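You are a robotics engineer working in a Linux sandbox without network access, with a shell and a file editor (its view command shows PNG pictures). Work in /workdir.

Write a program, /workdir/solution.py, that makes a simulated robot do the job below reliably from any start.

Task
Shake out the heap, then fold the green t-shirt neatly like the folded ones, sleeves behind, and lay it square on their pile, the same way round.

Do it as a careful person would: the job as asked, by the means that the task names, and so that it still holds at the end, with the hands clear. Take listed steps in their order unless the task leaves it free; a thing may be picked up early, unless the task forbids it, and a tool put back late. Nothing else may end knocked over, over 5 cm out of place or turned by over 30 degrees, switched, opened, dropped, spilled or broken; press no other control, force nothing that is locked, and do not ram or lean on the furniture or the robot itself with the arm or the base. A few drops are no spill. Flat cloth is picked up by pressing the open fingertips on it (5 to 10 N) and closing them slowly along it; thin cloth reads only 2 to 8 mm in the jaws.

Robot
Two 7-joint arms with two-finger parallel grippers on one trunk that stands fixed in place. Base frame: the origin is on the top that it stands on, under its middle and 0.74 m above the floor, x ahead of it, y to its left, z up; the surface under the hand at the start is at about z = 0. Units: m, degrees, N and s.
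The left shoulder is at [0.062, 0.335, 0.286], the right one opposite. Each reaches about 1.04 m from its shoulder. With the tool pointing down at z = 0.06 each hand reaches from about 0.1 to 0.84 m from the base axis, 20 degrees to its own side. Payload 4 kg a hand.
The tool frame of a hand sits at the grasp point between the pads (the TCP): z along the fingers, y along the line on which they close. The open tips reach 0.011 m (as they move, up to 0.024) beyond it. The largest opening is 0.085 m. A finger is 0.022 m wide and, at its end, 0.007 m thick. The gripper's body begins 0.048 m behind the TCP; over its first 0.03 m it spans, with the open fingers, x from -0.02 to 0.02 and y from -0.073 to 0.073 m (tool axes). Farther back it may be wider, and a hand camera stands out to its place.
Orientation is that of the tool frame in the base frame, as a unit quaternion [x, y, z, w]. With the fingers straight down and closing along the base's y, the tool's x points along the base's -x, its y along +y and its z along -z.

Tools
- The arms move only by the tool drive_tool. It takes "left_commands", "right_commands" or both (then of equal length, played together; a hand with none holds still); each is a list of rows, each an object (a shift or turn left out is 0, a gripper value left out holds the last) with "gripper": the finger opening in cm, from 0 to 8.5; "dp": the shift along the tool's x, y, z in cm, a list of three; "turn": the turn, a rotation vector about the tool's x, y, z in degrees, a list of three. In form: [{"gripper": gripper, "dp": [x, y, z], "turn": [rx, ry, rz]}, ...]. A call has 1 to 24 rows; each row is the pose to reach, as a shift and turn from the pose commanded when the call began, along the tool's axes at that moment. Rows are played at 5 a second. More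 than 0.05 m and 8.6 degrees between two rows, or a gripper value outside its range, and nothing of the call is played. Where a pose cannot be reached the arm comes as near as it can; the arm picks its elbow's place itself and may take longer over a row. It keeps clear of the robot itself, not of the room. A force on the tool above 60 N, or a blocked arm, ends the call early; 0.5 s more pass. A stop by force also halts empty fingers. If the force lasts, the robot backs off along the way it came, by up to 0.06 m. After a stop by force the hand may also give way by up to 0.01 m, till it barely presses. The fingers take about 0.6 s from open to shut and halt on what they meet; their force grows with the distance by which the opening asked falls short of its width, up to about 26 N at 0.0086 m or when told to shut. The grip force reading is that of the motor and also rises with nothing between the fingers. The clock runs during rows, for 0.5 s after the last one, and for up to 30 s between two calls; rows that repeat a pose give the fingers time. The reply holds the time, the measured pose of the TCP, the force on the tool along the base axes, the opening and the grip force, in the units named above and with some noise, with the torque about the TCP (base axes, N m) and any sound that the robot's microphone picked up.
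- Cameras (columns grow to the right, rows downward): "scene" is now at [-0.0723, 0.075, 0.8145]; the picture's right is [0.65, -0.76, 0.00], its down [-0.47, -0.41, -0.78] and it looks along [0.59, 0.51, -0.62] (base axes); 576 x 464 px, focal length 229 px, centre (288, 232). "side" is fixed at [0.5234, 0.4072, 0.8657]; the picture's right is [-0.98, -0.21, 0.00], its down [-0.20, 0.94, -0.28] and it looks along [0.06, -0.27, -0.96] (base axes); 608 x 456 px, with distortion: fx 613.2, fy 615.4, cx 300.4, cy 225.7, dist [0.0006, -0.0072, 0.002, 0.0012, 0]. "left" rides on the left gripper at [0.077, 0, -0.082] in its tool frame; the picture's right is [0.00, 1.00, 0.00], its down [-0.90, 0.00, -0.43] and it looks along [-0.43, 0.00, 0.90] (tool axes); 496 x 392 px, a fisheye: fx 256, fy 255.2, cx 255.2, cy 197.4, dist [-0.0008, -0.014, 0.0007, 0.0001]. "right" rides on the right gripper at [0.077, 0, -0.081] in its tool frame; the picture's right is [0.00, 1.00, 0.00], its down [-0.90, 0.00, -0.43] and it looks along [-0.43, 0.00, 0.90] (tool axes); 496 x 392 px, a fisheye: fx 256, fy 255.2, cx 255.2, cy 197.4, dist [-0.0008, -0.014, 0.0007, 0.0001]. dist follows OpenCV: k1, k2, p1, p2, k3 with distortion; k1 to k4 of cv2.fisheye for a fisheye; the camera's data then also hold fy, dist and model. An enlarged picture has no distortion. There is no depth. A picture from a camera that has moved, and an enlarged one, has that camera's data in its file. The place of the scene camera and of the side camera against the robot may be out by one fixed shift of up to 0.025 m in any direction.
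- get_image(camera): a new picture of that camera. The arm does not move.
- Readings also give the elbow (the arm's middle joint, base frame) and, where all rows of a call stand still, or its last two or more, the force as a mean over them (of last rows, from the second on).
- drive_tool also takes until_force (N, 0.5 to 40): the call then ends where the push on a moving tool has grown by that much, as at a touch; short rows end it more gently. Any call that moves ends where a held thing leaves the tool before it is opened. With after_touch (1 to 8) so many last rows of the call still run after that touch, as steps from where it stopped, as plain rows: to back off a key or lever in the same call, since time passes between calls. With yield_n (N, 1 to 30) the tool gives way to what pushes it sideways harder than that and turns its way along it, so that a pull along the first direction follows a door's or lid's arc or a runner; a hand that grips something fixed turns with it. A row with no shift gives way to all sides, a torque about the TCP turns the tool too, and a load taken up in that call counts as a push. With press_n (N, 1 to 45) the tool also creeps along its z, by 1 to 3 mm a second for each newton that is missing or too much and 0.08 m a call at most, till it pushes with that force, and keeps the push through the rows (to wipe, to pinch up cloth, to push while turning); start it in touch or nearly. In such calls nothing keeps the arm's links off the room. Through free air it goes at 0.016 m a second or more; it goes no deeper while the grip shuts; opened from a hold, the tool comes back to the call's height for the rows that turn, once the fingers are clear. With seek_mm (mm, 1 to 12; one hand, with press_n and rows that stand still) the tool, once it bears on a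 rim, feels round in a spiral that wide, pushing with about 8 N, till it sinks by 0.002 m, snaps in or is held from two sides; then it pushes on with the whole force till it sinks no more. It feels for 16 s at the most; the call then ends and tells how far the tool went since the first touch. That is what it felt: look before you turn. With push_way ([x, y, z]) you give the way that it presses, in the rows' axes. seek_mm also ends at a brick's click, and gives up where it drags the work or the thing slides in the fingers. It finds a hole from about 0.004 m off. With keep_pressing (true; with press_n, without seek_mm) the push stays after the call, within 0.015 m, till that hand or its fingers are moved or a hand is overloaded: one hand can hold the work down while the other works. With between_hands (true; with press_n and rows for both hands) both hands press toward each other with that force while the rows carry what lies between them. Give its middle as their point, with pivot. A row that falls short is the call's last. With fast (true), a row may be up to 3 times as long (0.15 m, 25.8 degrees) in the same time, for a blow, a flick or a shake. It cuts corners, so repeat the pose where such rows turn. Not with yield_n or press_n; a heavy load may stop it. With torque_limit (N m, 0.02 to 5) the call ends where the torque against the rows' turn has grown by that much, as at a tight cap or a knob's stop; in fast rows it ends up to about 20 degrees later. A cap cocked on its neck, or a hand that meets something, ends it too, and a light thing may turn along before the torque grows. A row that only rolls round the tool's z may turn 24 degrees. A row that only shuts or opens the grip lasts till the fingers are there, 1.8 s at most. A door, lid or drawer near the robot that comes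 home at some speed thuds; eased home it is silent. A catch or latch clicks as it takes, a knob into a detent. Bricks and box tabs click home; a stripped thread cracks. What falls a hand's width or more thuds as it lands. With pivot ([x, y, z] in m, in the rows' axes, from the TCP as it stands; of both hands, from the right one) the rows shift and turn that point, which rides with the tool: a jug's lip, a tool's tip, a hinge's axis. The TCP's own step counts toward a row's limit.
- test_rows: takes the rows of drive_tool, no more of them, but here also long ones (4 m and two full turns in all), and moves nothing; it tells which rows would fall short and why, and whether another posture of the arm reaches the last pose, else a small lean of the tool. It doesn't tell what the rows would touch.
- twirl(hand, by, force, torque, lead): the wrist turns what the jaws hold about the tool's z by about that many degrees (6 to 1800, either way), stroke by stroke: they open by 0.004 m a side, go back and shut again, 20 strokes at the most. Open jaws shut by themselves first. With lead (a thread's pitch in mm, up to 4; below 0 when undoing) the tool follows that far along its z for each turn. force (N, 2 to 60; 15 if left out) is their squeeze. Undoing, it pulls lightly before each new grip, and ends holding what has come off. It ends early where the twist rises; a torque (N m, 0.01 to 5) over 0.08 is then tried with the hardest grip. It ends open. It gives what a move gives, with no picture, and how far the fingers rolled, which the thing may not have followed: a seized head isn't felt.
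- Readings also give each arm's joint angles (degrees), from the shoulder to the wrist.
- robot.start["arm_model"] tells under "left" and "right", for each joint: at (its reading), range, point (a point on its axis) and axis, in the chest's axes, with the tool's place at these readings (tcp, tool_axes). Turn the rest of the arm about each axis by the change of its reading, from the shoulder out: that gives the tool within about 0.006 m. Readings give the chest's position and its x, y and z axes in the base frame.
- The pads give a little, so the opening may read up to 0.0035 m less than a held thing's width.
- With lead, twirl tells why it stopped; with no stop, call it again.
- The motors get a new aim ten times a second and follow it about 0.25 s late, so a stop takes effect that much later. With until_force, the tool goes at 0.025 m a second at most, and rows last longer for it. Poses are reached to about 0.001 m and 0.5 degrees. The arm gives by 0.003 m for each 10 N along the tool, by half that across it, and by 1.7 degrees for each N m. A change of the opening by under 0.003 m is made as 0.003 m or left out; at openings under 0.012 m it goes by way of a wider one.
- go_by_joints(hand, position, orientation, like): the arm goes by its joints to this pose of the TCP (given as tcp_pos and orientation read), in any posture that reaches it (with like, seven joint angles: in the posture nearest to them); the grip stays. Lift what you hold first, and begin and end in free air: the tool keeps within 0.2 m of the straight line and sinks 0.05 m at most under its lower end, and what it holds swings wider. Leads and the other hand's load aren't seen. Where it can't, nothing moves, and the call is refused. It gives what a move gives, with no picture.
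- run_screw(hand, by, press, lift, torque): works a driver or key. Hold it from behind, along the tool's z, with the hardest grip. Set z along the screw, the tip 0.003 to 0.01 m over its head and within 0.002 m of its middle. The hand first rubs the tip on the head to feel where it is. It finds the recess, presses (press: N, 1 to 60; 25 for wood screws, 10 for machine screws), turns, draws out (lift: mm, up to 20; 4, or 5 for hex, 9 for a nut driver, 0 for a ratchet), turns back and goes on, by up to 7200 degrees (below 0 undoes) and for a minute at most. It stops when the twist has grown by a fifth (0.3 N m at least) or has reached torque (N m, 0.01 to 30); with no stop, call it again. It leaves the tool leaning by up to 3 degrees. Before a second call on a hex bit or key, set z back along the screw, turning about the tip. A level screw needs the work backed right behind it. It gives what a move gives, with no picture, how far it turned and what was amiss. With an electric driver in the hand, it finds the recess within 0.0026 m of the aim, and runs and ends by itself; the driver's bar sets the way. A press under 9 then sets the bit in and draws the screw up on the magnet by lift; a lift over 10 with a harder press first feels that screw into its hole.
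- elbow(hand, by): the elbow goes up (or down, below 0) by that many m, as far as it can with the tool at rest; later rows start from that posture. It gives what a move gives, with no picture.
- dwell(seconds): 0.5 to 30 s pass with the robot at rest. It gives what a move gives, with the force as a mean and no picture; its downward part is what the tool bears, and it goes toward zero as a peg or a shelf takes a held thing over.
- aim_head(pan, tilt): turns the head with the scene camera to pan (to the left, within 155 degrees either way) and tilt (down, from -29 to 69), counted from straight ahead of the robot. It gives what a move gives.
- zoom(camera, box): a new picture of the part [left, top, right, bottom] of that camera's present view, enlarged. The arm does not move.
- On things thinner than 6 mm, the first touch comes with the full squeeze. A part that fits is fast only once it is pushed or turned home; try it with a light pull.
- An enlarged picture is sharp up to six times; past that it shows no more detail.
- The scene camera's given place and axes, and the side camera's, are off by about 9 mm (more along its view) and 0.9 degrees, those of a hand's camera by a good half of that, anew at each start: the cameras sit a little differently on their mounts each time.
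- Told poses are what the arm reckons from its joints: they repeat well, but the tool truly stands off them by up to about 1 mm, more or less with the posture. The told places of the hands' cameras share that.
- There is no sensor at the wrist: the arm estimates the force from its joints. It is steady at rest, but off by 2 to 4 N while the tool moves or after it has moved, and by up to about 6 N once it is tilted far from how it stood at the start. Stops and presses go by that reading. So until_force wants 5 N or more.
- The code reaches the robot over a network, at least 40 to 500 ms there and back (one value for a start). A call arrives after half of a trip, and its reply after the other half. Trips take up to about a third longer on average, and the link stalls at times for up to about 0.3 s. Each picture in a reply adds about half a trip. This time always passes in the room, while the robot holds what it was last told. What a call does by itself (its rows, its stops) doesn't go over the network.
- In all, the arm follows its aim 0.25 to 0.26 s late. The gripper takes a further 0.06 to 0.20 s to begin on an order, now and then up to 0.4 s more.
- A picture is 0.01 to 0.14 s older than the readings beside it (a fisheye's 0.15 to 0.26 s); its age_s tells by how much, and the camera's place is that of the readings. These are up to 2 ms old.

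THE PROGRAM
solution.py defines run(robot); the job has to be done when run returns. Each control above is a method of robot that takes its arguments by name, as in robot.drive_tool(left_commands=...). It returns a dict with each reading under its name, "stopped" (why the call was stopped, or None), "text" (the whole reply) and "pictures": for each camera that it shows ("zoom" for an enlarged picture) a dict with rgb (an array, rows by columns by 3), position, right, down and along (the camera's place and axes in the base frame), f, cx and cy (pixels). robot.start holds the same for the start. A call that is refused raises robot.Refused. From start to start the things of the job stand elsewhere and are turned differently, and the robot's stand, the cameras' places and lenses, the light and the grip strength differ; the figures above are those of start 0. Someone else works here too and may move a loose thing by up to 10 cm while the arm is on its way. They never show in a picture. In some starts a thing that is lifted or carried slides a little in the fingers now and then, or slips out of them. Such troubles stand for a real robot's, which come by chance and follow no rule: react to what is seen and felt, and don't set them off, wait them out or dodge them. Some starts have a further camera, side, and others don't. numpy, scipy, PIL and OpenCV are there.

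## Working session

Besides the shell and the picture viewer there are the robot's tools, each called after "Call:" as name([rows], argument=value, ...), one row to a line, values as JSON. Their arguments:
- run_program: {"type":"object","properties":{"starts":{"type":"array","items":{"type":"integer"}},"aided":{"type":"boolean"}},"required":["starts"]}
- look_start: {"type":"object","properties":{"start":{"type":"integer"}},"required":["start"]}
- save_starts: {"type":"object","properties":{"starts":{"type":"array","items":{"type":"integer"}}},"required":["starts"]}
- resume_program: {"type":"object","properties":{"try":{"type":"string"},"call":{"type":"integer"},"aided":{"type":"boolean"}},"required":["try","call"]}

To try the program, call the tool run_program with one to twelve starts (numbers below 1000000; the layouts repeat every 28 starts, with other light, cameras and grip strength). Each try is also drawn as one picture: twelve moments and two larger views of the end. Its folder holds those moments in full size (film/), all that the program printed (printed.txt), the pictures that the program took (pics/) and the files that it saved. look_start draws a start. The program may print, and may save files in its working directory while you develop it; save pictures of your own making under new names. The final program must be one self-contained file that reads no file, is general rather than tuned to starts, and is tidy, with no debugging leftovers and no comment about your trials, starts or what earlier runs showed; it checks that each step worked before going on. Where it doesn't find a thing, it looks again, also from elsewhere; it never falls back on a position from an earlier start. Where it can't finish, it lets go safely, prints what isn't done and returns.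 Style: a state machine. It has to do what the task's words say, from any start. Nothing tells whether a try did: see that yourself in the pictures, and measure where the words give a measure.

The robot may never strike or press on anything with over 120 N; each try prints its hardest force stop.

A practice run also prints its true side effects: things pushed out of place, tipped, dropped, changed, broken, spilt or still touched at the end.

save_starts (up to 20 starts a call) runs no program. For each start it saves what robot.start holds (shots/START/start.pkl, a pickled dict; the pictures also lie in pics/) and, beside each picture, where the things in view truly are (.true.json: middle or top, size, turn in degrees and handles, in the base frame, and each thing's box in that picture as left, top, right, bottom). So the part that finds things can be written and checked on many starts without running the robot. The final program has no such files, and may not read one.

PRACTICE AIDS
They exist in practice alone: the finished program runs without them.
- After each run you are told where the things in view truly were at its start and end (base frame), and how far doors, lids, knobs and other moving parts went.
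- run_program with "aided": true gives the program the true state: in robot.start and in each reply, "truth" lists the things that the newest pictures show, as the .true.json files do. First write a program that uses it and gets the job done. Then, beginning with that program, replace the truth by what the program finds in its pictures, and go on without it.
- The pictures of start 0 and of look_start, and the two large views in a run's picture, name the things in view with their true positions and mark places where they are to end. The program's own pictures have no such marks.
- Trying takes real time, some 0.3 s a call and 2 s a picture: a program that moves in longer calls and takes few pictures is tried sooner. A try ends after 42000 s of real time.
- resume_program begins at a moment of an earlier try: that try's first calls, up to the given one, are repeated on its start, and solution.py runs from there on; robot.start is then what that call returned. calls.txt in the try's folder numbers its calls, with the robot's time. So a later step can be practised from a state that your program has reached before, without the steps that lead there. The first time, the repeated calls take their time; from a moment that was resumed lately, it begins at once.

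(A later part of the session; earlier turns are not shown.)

View /workdir/view/a.jpg

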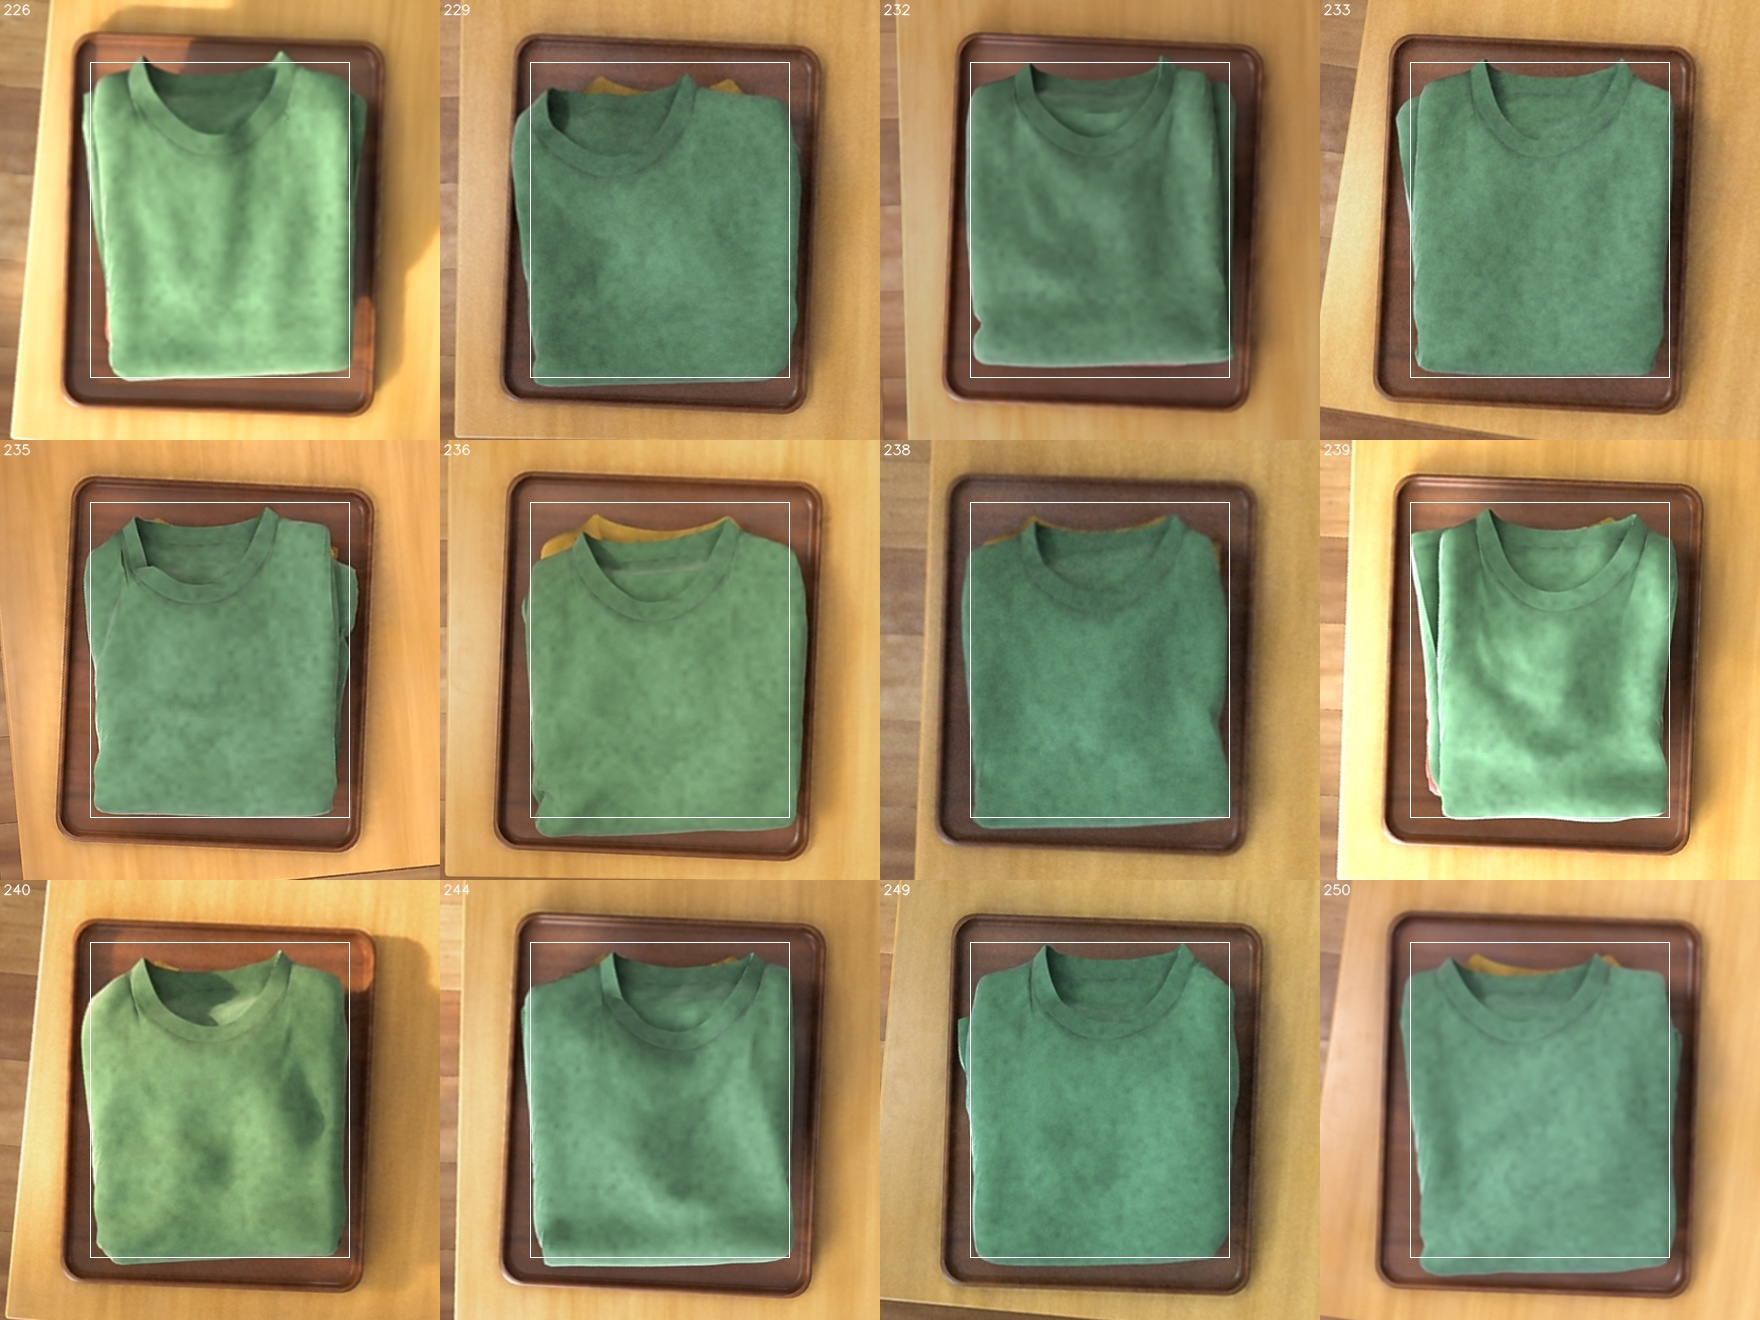

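```bash
cd /workdir && cmp solution.py /tmp/solution_023_clean.py && echo same && wc -l solution.py && for s in 232 239 250 244 235; do echo "== $s"; cat runs/023_start$s/printed.txt | tail -20; ls runs/023_start$s | head; wc -l runs/023_start$s/calls.txt; done; sed -n 1,40p dev/trail.py
```

```text
same
1685 solution.py
== 232
fetch: stopped in row 7 (left hand): the held thing left the tool; the commanded pose is now the measured one
fetch: something is in the way of the fingers
fetch: something is in the way of the fingers
fetch: something is in the way of the fingers
fetch: something is in the way of the fingers
fetch: something is in the way of the fingers
fetch: something is in the way of the fingers
fetch: something is in the way of the fingers
spread: an arm fell short
The shirt lies folded on the pile.
calls.txt
film
film.png
pics
printed.txt
solution.py
601 runs/023_start232/calls.txt
== 239
shake_out: stopped in row 13 (right hand): the held thing left the tool; the commanded pose is now the measured one
fetch_tray: stopped in row 15 (left hand): the force on the tool changed by as much as was asked; the commanded pose now lies on the row's line, as far along as the tool got
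The shirt lies folded on the pile.
calls.txt
film
film.png
pics
printed.txt
solution.py
536 runs/023_start239/calls.txt
== 250
The shirt lies folded on the pile.
calls.txt
film
film.png
pics
printed.txt
solution.py
430 runs/023_start250/calls.txt
== 244
The shirt lies folded on the pile.
calls.txt
film
film.png
pics
printed.txt
solution.py
374 runs/023_start244/calls.txt
== 235
fetch_tray: stopped in row 18 (left hand): the force on the tool changed by as much as was asked; the commanded pose now lies on the row's line, as far along as the tool got
fetch_tray: stopped in row 8 (left hand): the force on the tool changed by as much as was asked; the commanded pose now lies on the row's line, as far along as the tool got
The shirt lies folded on the pile.
calls.txt
film
film.png
pics
printed.txt
solution.py
251 runs/023_start235/calls.txt
from new import *
# usage: trail.py N RUNDIR... : the last N zoom pictures of each run
ims=[]; N=int(sys.argv[1])
for r in sys.argv[2:]:
    zs=sorted(glob.glob(f'/workdir/runs/{r}/pics/*zoom.png'))[-N:]
    ims+=[tile(f,220,r.split('start')[-1]+' '+os.path.basename(f)[:3]) for f in zs]
sheet(ims,8,'/workdir/view/a.jpg')
```

```bash
cd /workdir && for s in 232 239 250 244; do ls runs/023_start$s/pics/*zoom.png | wc -l; python3 dev/trail.py 72 023_start$s && cp view/a.jpg view/long_$s.jpg; done; ls -la view/long_*
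```

```text
54
67
50
44
-rw-r--r-- 1 agent agent  746590 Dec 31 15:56 view/long_232.jpg
-rw-r--r-- 1 agent agent 1078157 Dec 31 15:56 view/long_239.jpg
-rw-r--r-- 1 agent agent  680274 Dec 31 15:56 view/long_244.jpg
-rw-r--r-- 1 agent agent  667097 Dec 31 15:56 view/long_250.jpg
```

View /workdir/view/long_232.jpg

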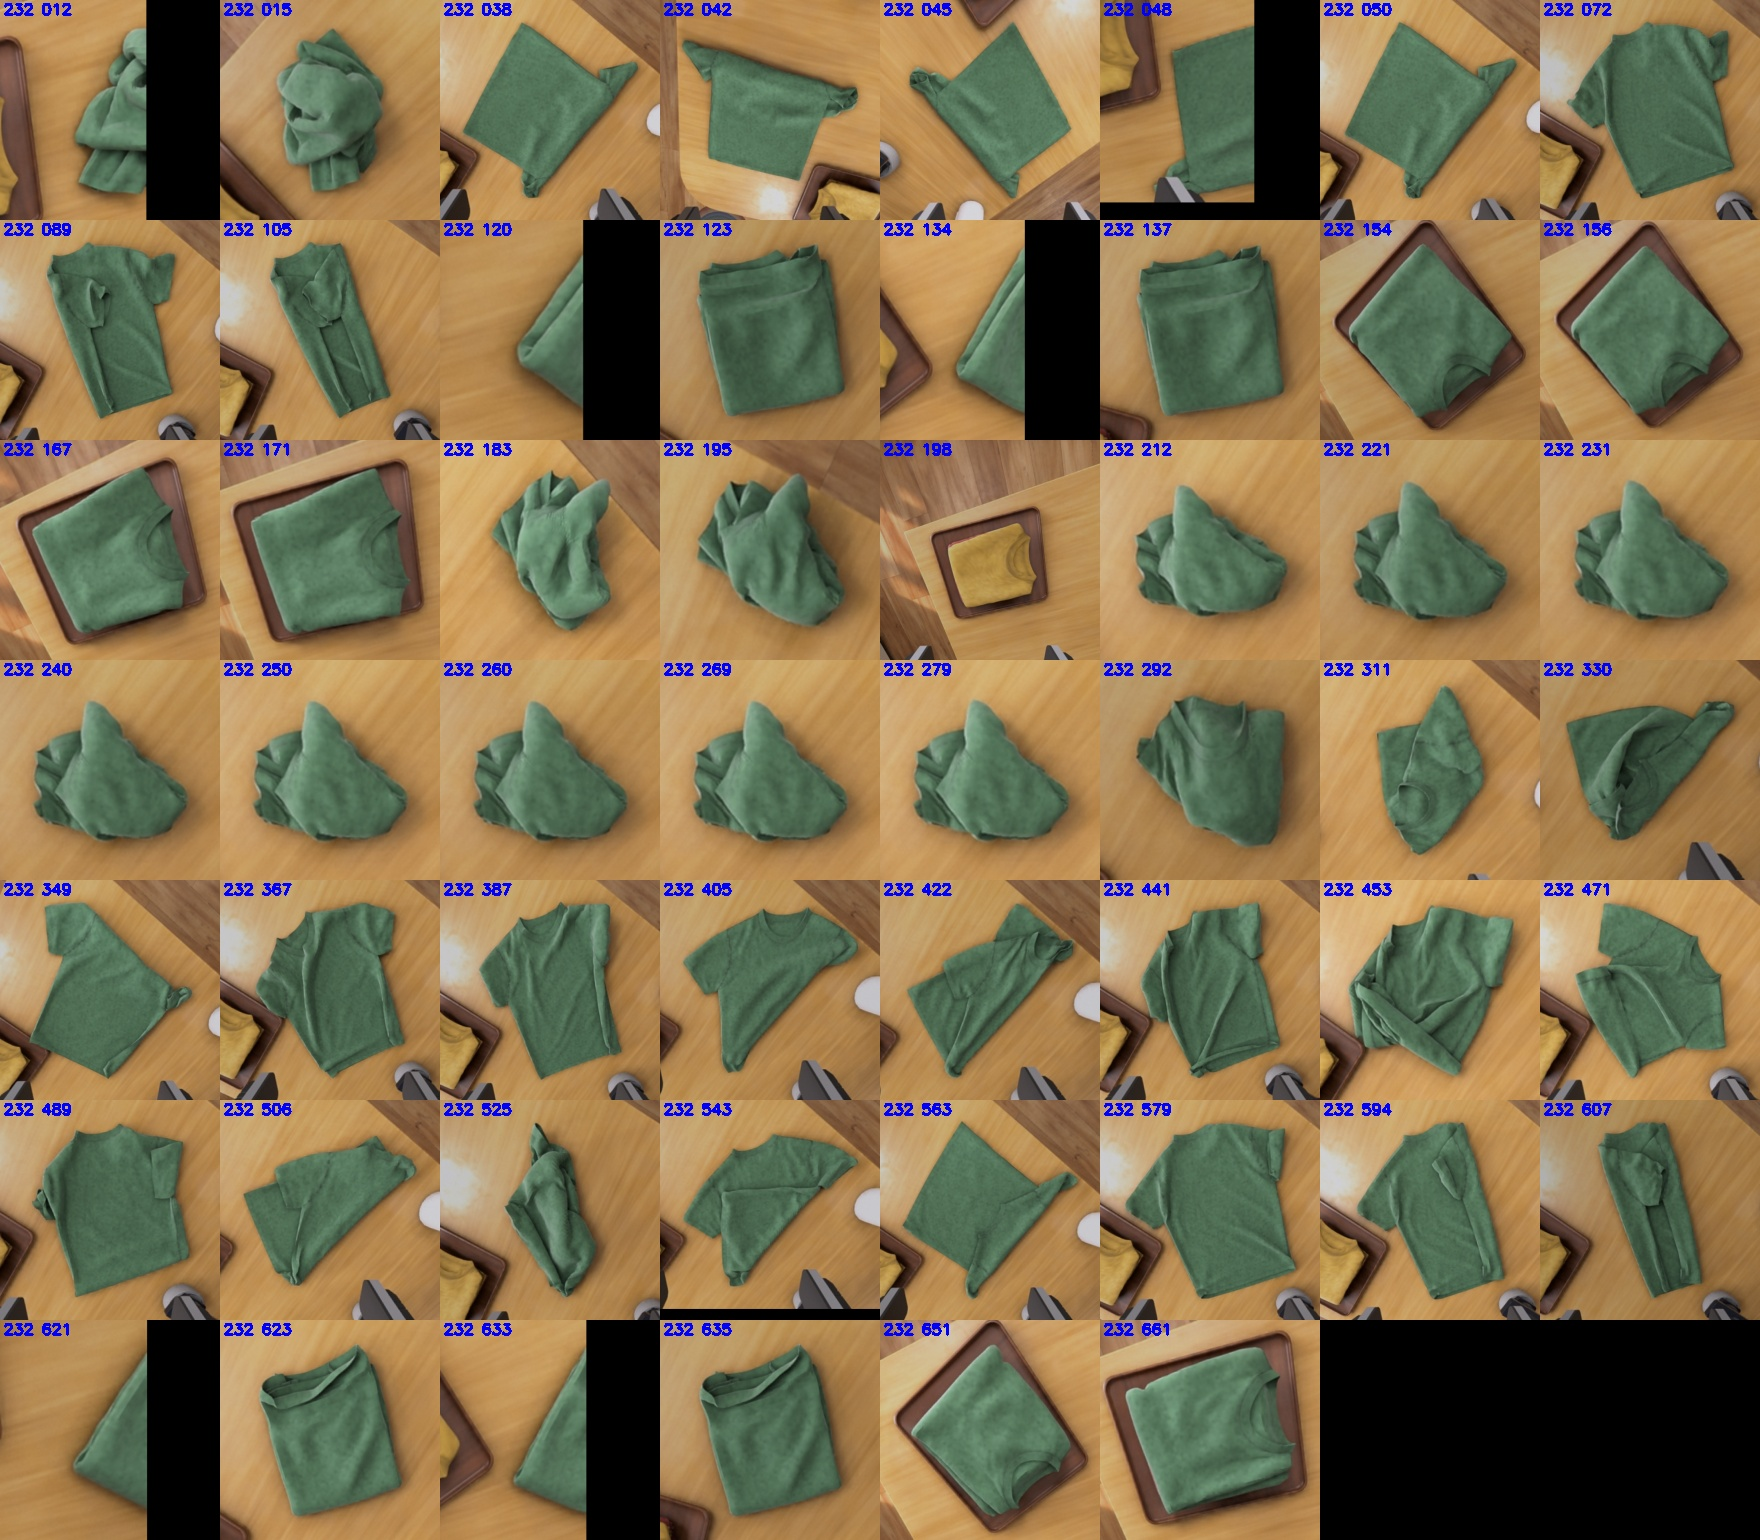

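View /workdir/view/long_239.jpg

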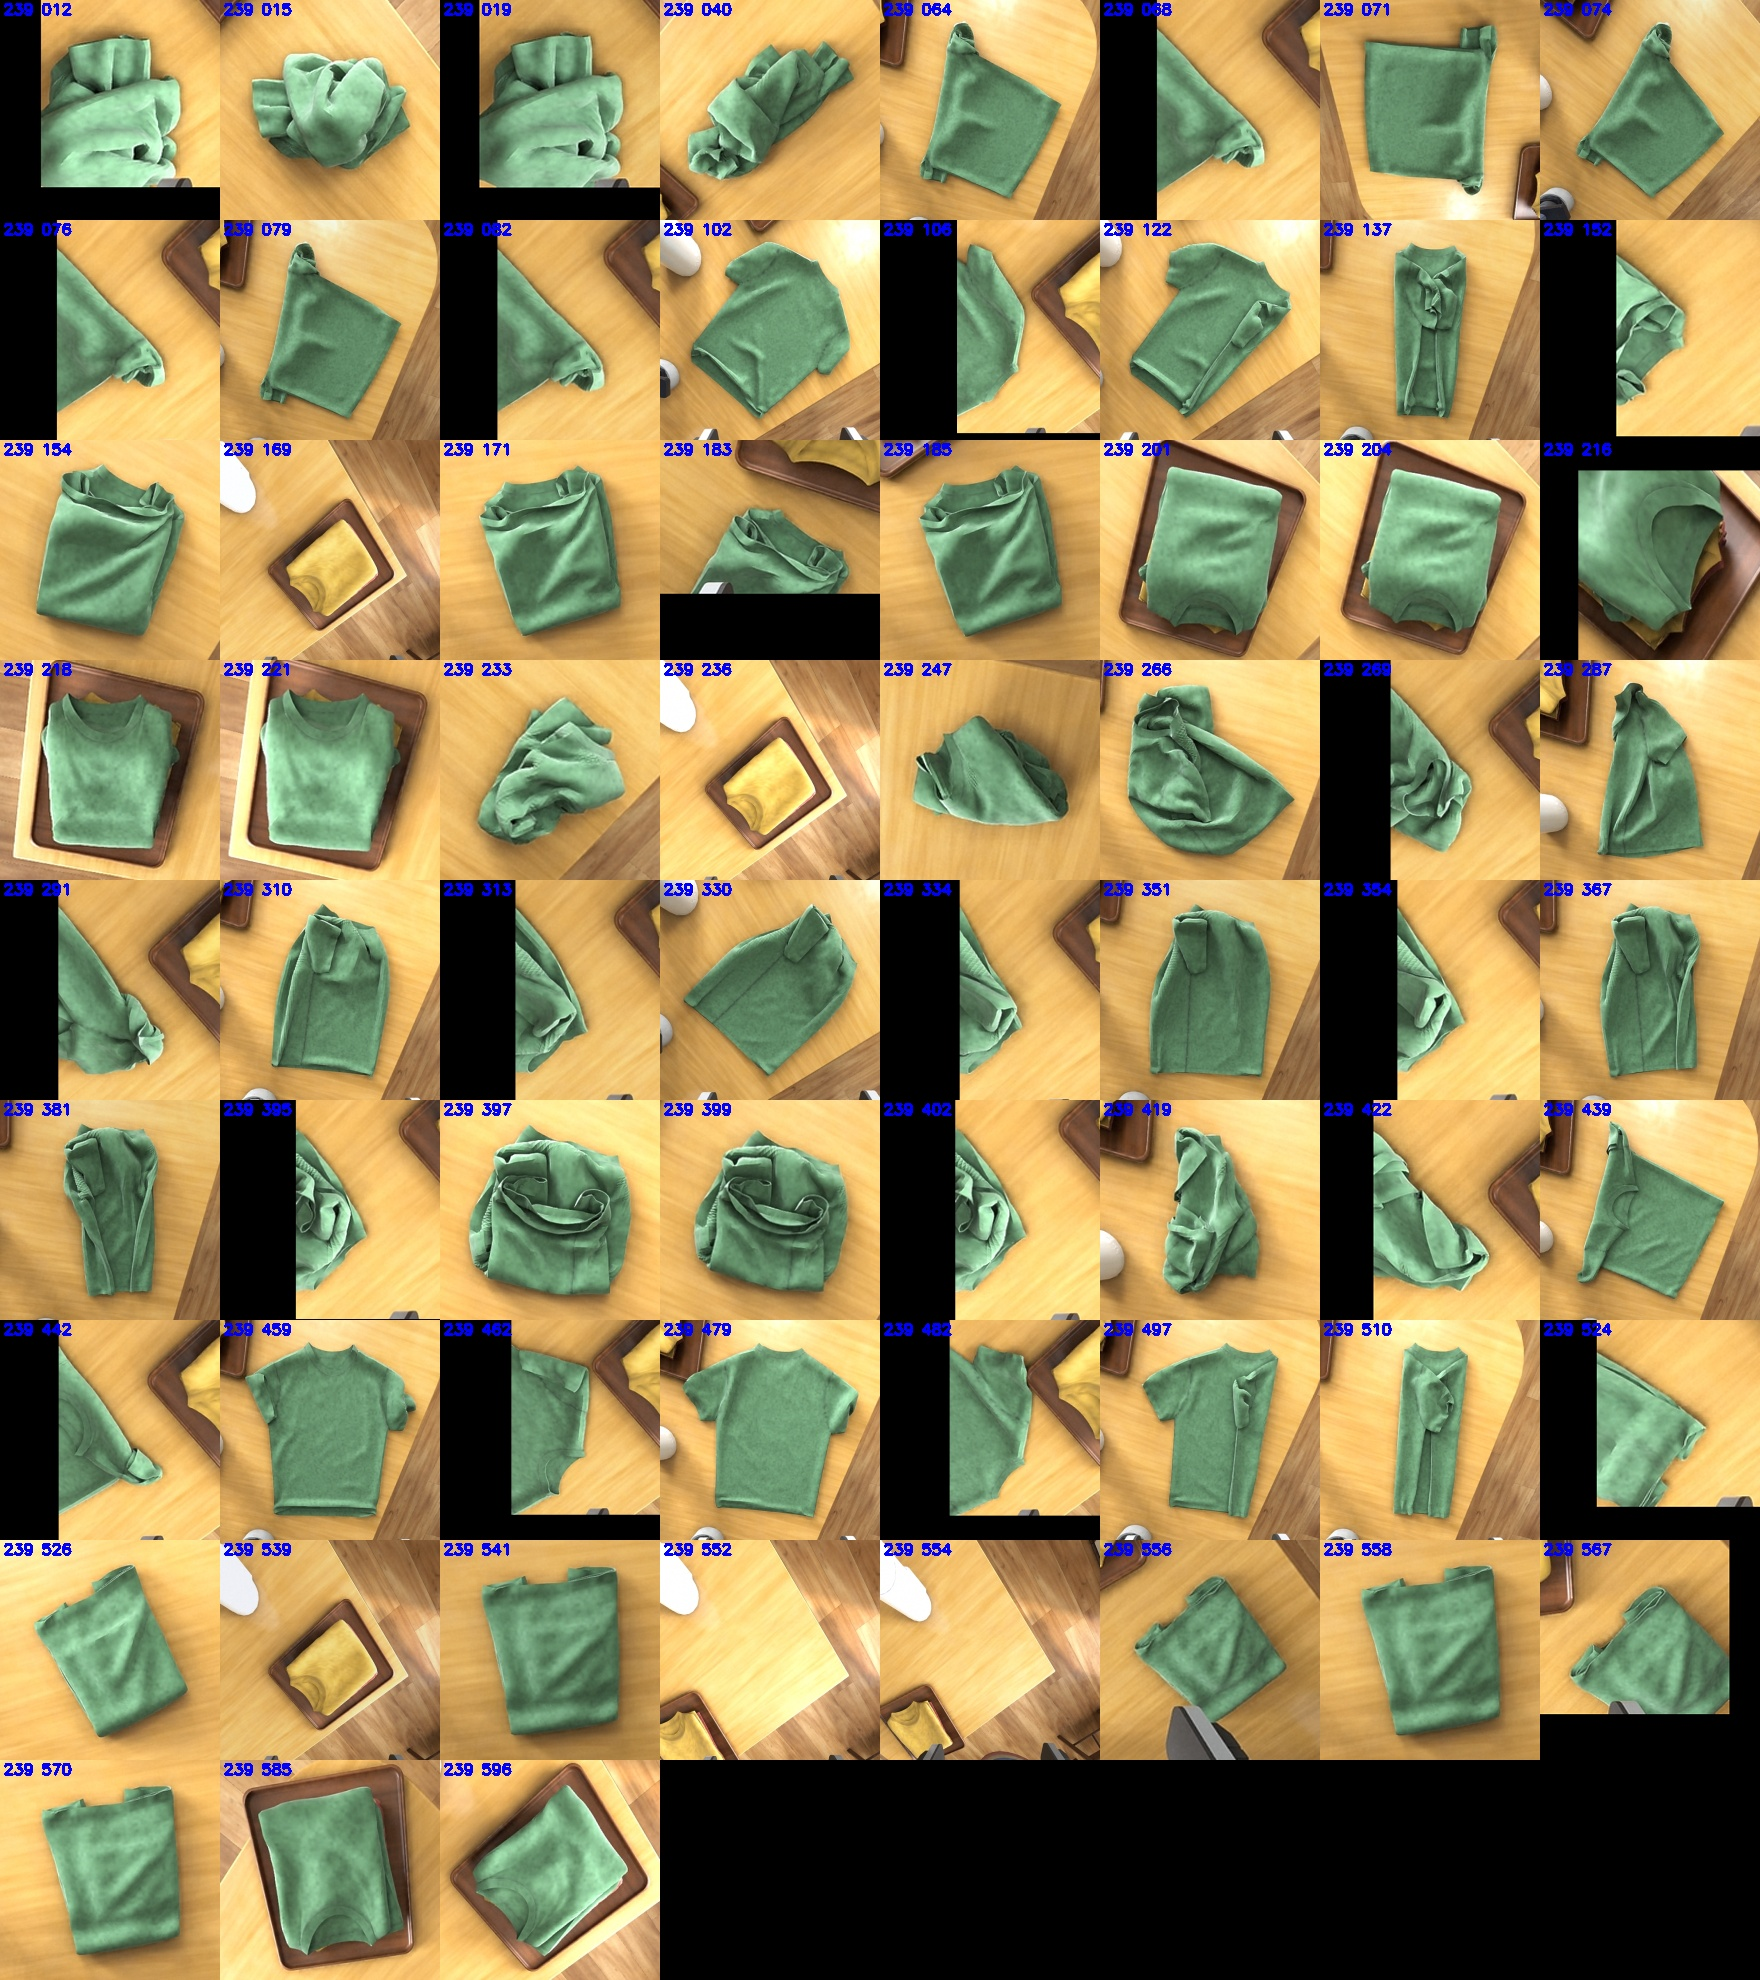

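View /workdir/view/long_250.jpg

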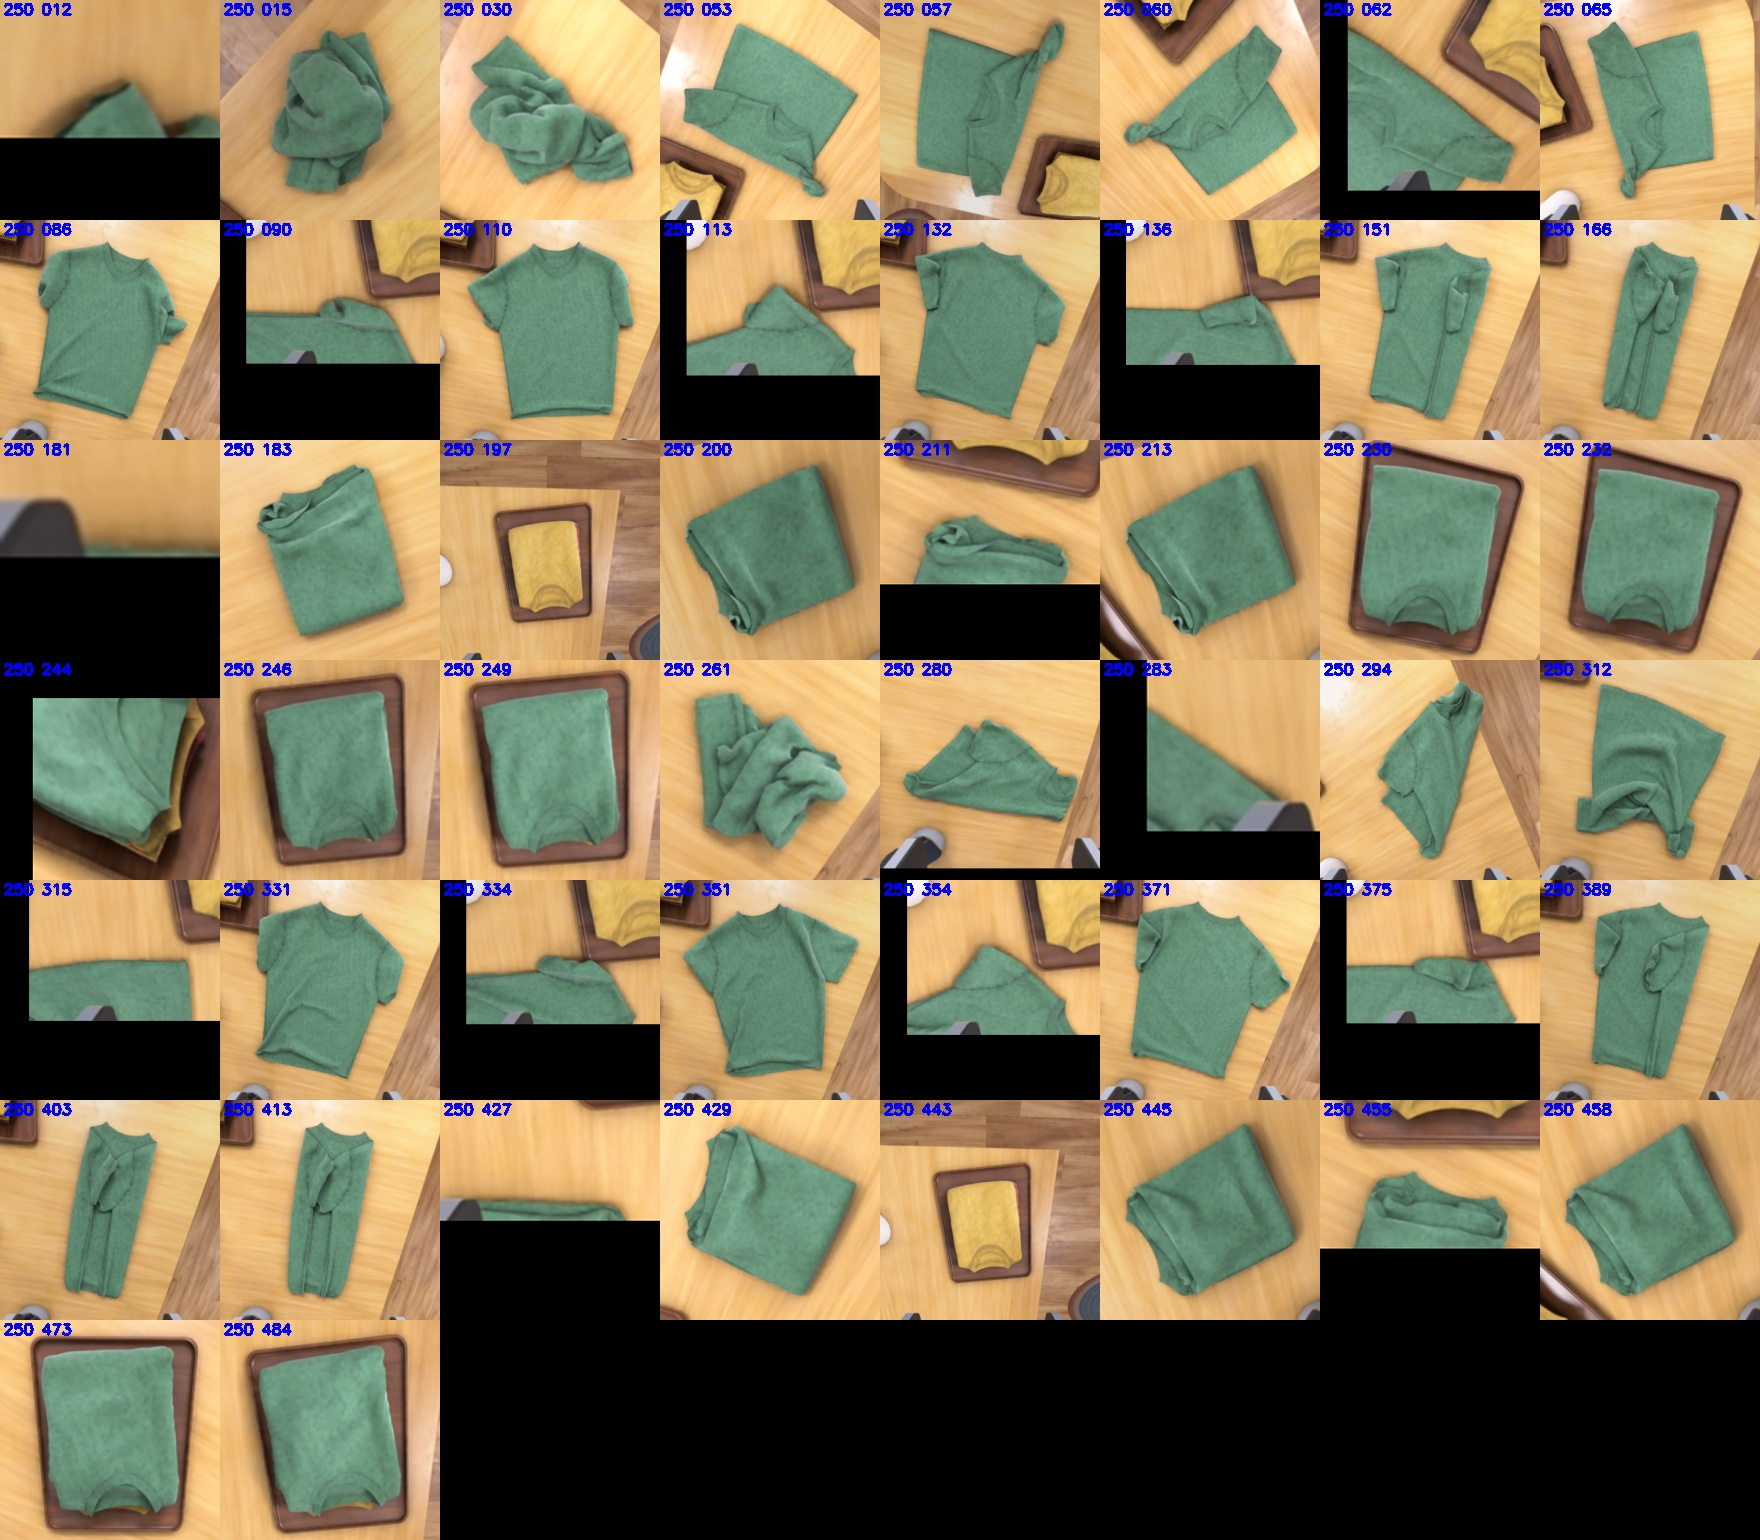

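View /workdir/view/long_244.jpg

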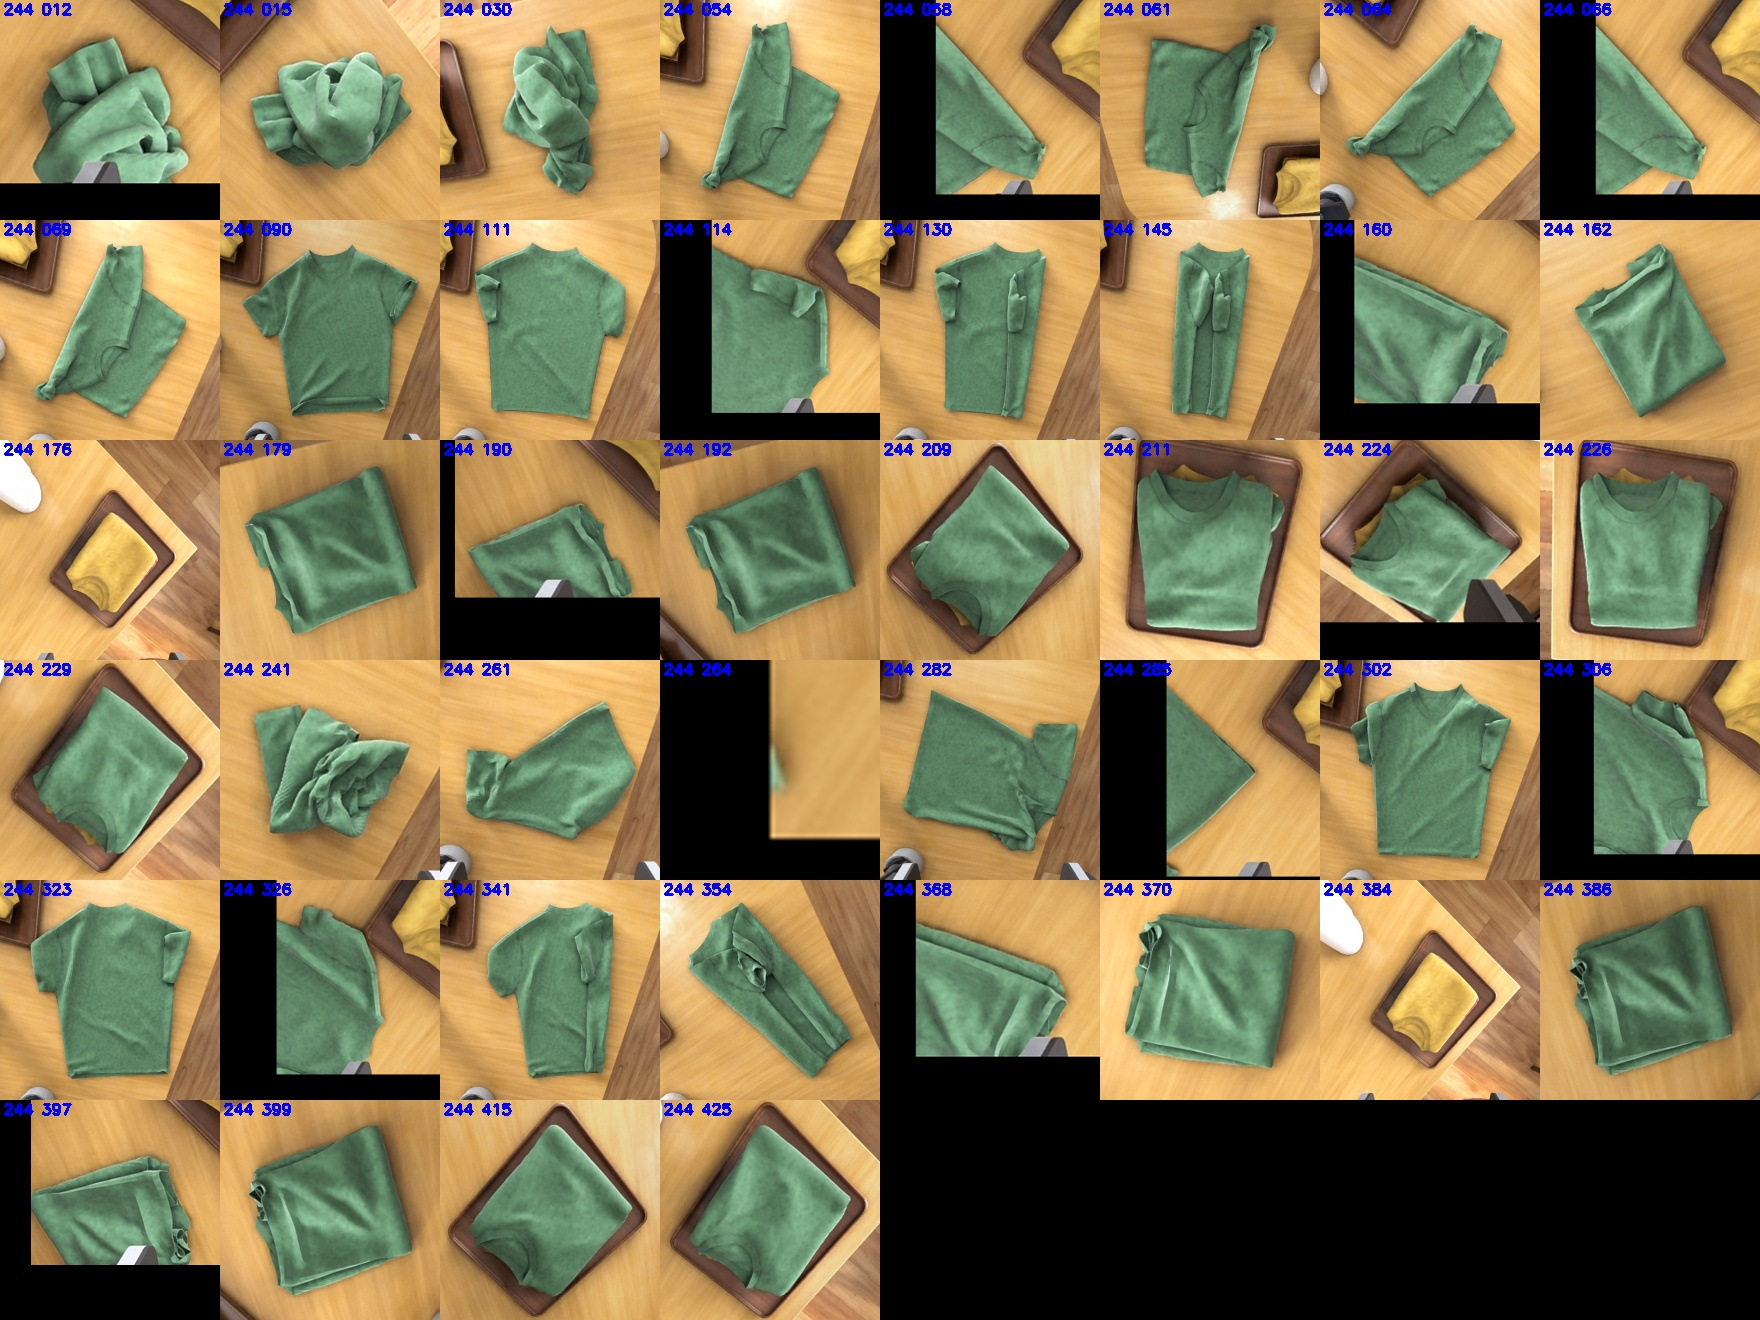

